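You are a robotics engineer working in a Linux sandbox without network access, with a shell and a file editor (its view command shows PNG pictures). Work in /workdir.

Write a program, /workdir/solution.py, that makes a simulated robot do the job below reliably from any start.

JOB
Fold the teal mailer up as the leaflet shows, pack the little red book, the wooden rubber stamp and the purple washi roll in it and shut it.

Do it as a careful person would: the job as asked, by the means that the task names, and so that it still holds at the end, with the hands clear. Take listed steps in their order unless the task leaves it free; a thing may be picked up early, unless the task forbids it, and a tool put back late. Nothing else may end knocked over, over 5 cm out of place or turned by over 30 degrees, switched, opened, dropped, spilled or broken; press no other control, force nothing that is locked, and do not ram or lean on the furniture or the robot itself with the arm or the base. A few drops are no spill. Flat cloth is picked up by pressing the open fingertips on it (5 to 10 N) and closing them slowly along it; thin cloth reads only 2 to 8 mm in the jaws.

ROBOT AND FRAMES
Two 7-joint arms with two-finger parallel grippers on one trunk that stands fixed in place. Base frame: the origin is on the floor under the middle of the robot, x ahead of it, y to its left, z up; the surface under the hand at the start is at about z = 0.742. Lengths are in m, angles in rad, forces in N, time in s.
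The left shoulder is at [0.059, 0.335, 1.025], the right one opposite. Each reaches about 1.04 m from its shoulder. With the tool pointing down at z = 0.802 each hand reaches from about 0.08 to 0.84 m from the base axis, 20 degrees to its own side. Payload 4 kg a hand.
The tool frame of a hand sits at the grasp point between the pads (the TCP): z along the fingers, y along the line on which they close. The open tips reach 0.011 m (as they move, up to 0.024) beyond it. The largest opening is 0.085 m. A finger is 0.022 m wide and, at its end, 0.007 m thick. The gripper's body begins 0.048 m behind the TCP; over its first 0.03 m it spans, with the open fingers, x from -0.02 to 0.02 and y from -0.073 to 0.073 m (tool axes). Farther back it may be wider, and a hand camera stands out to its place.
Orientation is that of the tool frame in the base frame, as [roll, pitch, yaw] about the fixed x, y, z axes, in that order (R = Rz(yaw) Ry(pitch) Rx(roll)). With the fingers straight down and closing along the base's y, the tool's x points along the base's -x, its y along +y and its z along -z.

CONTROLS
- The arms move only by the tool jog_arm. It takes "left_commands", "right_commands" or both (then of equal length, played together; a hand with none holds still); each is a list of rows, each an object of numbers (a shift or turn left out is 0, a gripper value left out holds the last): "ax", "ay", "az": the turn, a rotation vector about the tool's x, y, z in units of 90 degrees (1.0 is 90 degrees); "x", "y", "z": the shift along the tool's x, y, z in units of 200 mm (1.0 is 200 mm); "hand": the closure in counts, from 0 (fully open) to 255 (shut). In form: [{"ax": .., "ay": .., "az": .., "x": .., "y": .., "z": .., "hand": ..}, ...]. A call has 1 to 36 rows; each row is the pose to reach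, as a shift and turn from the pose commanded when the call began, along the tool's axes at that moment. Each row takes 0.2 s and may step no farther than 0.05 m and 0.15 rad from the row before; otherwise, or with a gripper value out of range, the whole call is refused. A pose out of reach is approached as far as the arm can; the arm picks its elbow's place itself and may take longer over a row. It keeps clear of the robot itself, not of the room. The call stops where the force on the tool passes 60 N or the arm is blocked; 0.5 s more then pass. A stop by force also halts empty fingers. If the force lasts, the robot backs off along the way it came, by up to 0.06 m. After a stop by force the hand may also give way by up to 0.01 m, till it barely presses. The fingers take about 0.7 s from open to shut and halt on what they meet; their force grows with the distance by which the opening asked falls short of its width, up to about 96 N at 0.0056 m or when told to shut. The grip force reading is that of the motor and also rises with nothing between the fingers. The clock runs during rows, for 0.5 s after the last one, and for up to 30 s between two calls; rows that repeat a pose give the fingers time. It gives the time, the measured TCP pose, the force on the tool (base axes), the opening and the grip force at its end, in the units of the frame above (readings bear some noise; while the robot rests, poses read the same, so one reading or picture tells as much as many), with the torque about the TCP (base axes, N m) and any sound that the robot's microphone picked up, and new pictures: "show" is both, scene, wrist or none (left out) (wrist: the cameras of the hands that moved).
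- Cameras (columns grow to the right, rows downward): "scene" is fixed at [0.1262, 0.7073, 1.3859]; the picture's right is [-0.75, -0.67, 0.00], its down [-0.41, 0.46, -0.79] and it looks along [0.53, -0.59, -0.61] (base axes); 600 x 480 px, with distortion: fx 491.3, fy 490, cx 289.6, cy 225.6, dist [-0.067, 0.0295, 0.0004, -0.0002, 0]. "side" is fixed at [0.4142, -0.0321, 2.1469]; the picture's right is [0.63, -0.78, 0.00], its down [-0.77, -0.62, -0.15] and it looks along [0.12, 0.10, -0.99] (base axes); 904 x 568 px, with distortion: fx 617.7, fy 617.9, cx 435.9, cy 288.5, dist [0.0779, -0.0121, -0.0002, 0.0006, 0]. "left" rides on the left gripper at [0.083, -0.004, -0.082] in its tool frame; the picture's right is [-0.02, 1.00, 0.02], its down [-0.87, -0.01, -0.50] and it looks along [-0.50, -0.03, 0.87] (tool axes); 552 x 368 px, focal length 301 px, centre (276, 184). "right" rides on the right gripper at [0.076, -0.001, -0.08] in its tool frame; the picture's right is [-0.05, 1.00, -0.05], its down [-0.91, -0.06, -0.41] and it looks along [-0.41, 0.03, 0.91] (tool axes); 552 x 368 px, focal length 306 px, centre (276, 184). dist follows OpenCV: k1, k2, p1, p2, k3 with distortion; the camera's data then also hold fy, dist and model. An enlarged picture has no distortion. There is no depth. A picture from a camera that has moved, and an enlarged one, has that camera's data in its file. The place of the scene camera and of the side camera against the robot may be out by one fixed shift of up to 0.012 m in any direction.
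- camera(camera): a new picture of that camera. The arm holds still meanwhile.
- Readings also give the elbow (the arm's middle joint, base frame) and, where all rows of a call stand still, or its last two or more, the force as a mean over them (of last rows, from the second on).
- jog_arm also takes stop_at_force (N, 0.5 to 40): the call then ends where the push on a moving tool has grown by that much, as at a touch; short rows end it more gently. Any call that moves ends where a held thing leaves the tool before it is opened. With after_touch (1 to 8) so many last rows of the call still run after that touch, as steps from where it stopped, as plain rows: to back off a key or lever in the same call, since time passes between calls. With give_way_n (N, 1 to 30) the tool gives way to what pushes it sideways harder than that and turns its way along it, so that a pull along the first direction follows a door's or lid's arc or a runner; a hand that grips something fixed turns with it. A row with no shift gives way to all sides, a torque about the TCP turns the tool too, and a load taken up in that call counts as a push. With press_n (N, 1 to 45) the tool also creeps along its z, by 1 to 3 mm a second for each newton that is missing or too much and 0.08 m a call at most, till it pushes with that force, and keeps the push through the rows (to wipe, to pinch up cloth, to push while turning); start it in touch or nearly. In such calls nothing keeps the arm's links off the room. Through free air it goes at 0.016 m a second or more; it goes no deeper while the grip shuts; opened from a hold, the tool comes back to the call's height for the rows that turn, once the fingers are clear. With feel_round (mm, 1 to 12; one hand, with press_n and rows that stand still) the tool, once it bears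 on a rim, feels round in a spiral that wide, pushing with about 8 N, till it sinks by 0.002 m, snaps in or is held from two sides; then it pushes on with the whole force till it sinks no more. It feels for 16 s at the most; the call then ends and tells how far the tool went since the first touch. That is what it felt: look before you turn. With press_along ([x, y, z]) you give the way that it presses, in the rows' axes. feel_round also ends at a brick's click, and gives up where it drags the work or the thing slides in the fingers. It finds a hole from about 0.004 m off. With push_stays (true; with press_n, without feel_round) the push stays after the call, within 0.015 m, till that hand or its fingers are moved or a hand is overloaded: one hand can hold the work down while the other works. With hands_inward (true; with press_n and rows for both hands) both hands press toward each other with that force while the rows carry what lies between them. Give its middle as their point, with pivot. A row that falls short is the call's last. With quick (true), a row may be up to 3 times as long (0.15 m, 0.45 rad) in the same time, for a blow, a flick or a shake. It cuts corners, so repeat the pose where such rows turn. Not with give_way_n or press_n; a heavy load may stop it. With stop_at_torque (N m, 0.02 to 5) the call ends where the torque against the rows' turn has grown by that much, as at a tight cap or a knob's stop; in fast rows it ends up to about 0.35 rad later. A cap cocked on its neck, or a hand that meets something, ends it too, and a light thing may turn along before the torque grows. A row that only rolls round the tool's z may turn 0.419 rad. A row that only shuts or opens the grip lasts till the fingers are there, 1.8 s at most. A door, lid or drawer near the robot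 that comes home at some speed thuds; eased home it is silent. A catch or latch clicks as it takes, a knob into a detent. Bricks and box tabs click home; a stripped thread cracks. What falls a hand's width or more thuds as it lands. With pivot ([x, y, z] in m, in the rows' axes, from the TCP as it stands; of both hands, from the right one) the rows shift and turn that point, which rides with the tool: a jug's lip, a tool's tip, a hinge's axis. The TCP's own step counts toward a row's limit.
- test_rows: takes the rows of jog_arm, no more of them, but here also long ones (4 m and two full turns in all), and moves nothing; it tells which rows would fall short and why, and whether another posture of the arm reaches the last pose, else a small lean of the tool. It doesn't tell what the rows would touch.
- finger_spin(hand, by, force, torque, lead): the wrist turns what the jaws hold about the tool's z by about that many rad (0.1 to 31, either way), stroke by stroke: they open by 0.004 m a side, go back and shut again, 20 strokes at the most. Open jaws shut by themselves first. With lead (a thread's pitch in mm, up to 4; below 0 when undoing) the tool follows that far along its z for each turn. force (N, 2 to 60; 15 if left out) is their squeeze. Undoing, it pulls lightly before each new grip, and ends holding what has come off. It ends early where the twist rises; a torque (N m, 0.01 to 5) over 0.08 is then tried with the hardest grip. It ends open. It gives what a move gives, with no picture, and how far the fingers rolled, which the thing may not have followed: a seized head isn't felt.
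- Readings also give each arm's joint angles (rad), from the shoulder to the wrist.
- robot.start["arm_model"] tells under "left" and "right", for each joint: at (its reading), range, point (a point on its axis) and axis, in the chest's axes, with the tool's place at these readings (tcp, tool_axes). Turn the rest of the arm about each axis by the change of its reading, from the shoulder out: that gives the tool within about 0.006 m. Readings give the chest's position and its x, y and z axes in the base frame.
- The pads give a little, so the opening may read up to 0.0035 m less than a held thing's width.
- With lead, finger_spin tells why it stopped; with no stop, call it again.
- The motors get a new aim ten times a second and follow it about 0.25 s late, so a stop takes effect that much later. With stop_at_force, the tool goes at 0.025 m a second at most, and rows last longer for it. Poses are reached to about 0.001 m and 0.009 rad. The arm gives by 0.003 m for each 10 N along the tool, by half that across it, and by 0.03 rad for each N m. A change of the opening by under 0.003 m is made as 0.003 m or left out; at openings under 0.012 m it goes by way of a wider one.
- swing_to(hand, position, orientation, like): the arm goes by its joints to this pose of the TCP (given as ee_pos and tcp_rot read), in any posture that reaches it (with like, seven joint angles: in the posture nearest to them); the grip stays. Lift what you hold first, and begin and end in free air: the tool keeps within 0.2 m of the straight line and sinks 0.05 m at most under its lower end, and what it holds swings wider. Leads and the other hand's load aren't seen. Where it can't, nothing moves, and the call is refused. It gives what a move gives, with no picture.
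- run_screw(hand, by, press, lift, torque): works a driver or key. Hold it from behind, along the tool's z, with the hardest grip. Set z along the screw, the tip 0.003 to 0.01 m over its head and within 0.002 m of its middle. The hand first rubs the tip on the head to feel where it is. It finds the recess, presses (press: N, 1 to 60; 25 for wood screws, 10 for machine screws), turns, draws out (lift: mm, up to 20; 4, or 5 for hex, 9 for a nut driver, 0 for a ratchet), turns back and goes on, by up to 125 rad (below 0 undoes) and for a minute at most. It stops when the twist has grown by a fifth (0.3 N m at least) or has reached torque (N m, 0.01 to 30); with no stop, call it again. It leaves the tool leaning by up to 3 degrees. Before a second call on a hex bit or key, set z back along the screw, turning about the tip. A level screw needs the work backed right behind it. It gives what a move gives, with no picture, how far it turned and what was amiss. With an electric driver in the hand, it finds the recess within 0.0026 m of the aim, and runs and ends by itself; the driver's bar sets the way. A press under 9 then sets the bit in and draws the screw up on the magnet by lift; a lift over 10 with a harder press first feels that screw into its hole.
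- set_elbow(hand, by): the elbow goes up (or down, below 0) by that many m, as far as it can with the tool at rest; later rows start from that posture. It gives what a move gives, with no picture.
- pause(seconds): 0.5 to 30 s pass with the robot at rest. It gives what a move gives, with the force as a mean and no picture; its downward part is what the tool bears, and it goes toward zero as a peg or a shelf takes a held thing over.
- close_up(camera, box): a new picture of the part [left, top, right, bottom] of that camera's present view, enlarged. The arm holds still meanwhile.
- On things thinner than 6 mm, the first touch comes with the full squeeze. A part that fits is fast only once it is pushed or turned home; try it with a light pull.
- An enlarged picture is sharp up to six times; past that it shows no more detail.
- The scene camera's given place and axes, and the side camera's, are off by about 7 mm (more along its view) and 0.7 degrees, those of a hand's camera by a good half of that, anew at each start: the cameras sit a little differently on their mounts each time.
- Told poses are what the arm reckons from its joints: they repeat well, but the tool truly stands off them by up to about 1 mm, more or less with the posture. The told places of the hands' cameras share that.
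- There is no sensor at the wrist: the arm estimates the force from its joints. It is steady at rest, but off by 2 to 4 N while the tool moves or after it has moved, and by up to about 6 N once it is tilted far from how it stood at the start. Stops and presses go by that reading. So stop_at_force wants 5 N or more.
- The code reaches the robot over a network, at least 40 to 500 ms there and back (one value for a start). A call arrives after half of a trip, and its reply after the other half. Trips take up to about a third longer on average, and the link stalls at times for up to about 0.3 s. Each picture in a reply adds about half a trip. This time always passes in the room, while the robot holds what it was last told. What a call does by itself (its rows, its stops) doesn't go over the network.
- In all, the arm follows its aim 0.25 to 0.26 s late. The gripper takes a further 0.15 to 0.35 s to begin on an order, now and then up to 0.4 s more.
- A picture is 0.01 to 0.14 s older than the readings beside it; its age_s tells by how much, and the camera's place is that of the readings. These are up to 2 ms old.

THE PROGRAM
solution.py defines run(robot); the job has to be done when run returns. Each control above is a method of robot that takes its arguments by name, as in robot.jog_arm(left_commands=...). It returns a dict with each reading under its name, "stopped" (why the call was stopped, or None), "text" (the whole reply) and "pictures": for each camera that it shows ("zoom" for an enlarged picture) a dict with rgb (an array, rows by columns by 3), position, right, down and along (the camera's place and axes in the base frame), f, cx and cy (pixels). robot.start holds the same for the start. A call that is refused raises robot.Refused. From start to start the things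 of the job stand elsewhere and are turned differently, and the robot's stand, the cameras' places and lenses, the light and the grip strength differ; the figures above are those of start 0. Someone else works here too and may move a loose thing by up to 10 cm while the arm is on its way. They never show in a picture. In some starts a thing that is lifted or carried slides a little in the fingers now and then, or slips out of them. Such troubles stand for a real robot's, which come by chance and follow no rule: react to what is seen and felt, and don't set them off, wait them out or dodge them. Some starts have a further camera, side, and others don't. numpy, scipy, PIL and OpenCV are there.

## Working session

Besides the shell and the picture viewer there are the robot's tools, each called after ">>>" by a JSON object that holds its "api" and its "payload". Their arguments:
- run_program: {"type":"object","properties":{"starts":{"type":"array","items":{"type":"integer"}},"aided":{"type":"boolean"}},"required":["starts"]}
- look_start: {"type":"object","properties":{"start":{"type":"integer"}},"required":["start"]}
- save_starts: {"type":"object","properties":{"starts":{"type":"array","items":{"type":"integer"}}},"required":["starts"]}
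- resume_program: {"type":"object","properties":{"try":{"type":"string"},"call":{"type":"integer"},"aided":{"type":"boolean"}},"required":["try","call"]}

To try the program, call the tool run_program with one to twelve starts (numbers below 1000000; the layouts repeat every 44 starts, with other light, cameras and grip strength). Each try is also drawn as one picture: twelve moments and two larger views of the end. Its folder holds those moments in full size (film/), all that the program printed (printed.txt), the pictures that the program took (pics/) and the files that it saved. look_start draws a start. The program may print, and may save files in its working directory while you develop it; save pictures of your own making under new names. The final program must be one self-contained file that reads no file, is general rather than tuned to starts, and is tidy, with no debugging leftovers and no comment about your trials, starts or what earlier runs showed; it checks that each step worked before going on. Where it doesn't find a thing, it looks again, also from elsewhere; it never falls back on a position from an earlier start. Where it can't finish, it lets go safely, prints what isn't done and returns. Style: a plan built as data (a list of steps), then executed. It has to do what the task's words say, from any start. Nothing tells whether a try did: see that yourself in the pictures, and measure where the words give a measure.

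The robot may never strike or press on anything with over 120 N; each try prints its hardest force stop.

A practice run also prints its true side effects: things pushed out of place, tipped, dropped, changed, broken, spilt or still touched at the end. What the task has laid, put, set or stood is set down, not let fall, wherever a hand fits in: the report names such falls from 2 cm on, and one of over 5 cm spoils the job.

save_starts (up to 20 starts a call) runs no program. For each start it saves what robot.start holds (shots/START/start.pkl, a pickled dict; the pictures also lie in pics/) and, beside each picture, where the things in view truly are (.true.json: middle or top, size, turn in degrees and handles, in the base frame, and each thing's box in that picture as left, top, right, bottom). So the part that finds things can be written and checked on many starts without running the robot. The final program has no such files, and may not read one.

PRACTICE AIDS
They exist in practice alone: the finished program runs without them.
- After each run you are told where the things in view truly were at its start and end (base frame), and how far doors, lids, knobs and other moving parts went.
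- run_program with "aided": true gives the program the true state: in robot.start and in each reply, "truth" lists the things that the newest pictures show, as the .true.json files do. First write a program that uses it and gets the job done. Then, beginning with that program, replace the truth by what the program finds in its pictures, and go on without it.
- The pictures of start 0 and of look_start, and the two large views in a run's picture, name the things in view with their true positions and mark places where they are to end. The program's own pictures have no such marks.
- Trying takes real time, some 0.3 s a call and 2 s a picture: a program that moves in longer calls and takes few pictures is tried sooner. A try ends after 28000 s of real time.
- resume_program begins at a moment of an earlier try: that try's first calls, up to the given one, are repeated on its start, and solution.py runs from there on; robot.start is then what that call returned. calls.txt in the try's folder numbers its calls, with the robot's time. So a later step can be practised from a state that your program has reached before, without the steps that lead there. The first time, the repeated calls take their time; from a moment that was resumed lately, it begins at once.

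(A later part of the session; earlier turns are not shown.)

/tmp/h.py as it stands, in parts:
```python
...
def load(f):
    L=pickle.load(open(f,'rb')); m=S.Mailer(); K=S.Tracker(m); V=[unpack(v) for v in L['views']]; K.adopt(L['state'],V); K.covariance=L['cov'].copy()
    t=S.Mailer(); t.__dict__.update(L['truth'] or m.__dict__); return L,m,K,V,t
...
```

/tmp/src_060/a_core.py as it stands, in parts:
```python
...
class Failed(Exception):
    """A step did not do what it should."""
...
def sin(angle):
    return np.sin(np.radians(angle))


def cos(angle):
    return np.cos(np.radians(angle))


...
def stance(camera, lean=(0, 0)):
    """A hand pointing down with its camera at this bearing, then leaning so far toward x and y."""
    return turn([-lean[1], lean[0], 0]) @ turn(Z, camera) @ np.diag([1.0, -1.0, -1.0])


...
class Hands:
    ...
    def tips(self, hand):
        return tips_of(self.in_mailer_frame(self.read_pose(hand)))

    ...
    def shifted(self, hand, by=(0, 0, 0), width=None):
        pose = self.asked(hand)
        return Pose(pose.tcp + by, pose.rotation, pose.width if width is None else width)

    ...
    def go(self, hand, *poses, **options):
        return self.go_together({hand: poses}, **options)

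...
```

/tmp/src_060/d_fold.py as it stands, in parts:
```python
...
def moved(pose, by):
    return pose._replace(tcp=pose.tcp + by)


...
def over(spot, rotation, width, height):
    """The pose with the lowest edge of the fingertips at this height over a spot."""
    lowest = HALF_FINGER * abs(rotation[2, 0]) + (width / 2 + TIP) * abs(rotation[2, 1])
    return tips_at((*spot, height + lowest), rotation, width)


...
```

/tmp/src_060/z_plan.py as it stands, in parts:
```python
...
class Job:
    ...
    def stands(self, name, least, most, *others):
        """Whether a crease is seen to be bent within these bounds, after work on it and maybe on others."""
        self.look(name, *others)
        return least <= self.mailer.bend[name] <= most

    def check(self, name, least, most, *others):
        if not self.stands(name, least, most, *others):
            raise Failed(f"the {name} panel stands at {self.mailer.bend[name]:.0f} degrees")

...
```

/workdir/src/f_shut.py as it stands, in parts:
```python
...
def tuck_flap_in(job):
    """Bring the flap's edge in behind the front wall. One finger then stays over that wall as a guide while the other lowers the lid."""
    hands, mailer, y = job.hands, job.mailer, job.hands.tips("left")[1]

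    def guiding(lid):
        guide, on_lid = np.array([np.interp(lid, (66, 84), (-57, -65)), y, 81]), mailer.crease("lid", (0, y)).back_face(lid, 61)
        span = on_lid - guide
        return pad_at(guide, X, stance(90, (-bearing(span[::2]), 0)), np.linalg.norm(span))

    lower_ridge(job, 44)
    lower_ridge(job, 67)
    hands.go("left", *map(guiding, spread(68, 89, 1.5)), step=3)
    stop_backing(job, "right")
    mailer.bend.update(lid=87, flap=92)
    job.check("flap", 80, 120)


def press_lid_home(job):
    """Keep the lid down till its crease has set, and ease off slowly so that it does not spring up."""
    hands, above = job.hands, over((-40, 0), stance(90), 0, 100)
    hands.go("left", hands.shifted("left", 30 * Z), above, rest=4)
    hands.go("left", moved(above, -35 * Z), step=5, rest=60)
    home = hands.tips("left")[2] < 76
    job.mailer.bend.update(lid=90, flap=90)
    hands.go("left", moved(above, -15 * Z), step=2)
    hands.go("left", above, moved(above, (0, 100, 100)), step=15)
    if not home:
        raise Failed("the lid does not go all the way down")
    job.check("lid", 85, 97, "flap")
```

View /tmp/b.png

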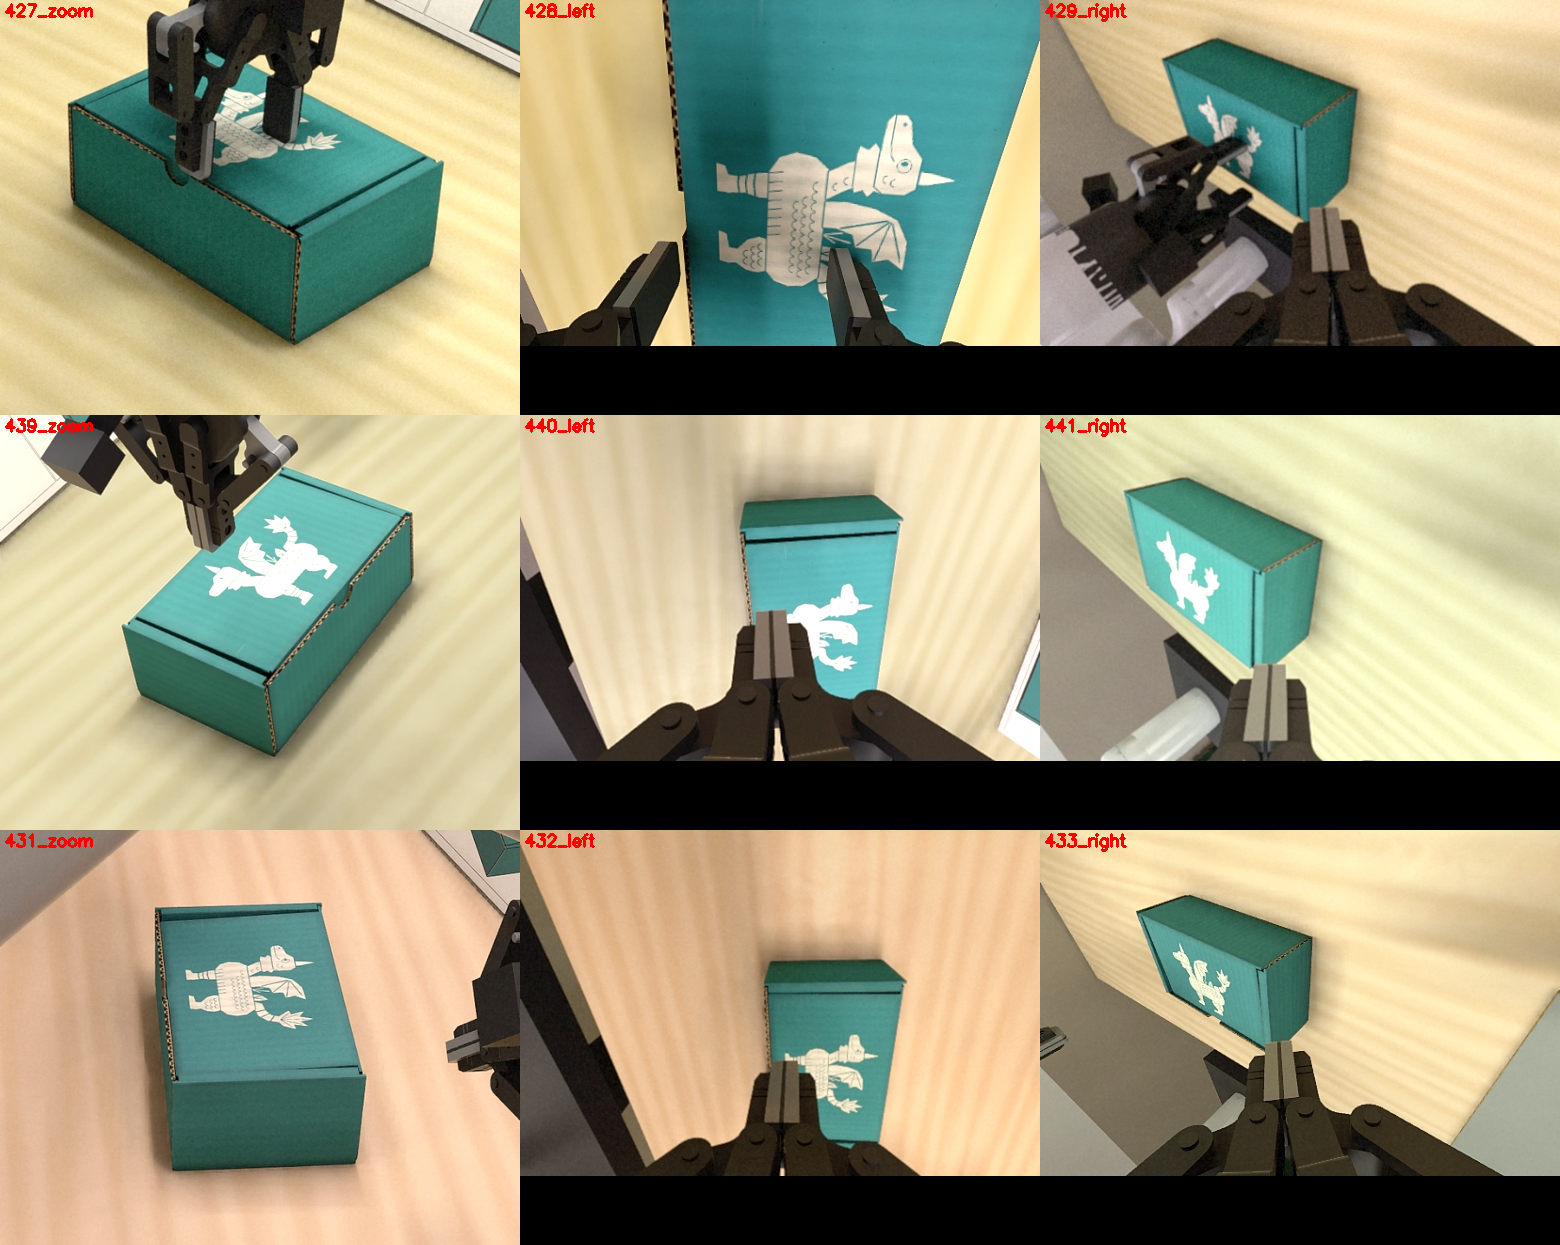

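View /tmp/a.png

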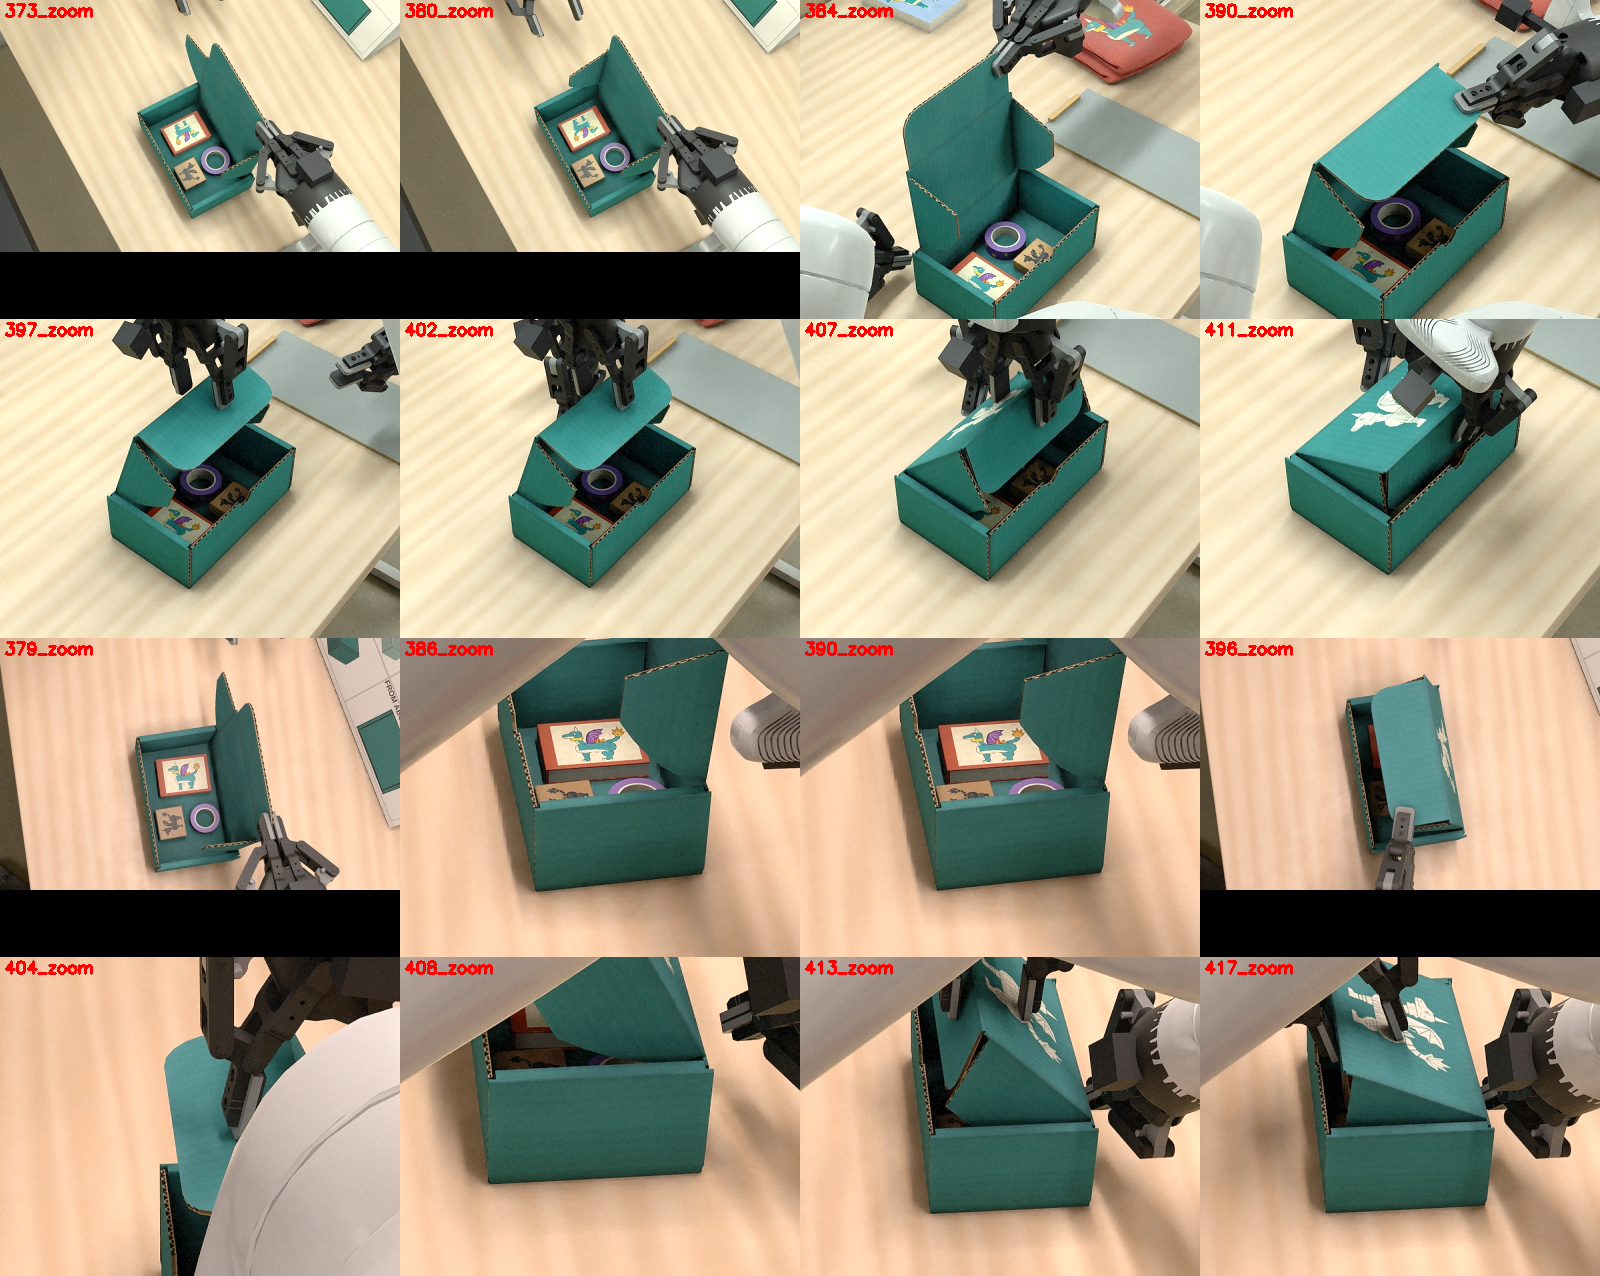

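```bash
cd /workdir && cat > dev/margins.py <<'E'
import pickle,glob,os,numpy as np
C=[(5,'front',72,110),(7,'back',25,70),(8,'back',70,118),(11,'left back ear',60,130),(11,'left front ear',60,130),(13,'right back ear',60,130),(13,'right front ear',60,130),(14,'back',78,100),(15,'right outer',55,115),(18,'left outer',55,115),(26,'right wing',84,120),(28,'left wing',84,120),(29,'lid',0,35),(30,'lid',-10,35),(31,'flap',80,120),(31,'lid',0,0),(32,'lid',85,97),(32,'flap',0,0)]
D=glob.glob('runs/05[3-9]_start*')+glob.glob('runs/06[1-9]_start*')
for i,n,lo,hi in C:
    v=sorted(pickle.load(open(f,'rb'))['mailer']['bend'][n] for d in D for f in [f'{d}/state_{i+1:02d}.pkl'] if os.path.exists(f) and os.path.exists(f'{d}/state_00.pkl'))
    print(i,n,(lo,hi),len(v),np.round(v[:3],0),round(np.median(v)),np.round(v[-3:],0))
E
python3 dev/margins.py
python3 - <<'E'
import numpy as np
for lid in (80,84,86,88):
    a=np.radians(90.5+lid); c=np.array([59-.6+114.7*np.cos(a),74.5+114.7*np.sin(a)]); d=np.array([-62,74.5])-c
    print('lid',lid,'flap resting outside the front wall:',round(np.degrees(np.arctan2(d[1],d[0]))%360-90.5-lid))
E
```

```text
5 front (72, 110) 38 [95. 95. 96.] 98 [98. 98. 98.]
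7 back (25, 70) 38 [36. 36. 37.] 39 [41. 41. 43.]
8 back (70, 118) 32 [96. 97. 97.] 99 [104. 107. 110.]
11 left back ear (60, 130) 32 [95. 95. 95.] 96 [98. 98. 98.]
11 left front ear (60, 130) 32 [97. 97. 97.] 99 [101. 101. 101.]
13 right back ear (60, 130) 32 [93. 95. 95.] 96 [97. 97. 97.]
13 right front ear (60, 130) 32 [97. 97. 97.] 97 [100. 101. 101.]
14 back (78, 100) 32 [87. 87. 88.] 89 [90. 90. 90.]
15 right outer (55, 115) 32 [85. 85. 85.] 86 [87. 87. 87.]
18 left outer (55, 115) 32 [85. 85. 85.] 86 [86. 87. 87.]
26 right wing (84, 120) 32 [91. 92. 92.] 93 [94. 95. 95.]
28 left wing (84, 120) 32 [91. 92. 92.] 93 [94. 94. 95.]
29 lid (0, 35) 32 [15. 15. 15.] 17 [19. 19. 21.]
30 lid (-10, 35) 32 [14. 15. 15.] 17 [24. 27. 27.]
31 flap (80, 120) 32 [81. 83. 83.] 88 [92. 92. 92.]
31 lid (0, 0) 32 [84. 85. 85.] 86 [88. 88. 88.]
32 lid (85, 97) 32 [88. 88. 89.] 90 [90. 90. 91.]
32 flap (0, 0) 32 [84. 84. 84.] 86 [90. 90. 90.]
lid 80 flap resting outside the front wall: 78
lid 84 flap resting outside the front wall: 66
lid 86 flap resting outside the front wall: 53
lid 88 flap resting outside the front wall: 29
```

```bash
cd /workdir && python3 - <<'E'
p='src/f_shut.py'; s=open(p).read()
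s=s.replace('job.check("flap", 80, 120)','job.check("flap", 68, 120)')
a=s.index('def press_lid_home')
s=s[:a]+'''def press_lid_home(job):
    """Keep the lid down till its crease has set, and ease off slowly so that it does not spring up."""
    hands, above = job.hands, over((-40, 0), stance(90), 0, 100)
    for _ in range(2):
        hands.go("left", hands.shifted("left", 30 * Z), above, rest=4)
        hands.go("left", moved(above, -35 * Z), step=5, rest=60)
        home = hands.tips("left")[2] < 76
        job.mailer.bend.update(lid=90, flap=90)
        hands.go("left", moved(above, -15 * Z), step=2)
        hands.go("left", above, moved(above, (0, 100, 100)), step=15)
        if not home:
            raise Failed("the lid does not go all the way down")
        if job.stands("lid", 88, 97, "flap"):
            return
    job.check("lid", 85, 97, "flap")
'''
open(p,'w').write(s)
E
SIDE=1 dev/b2
```

```text
(no output)
```

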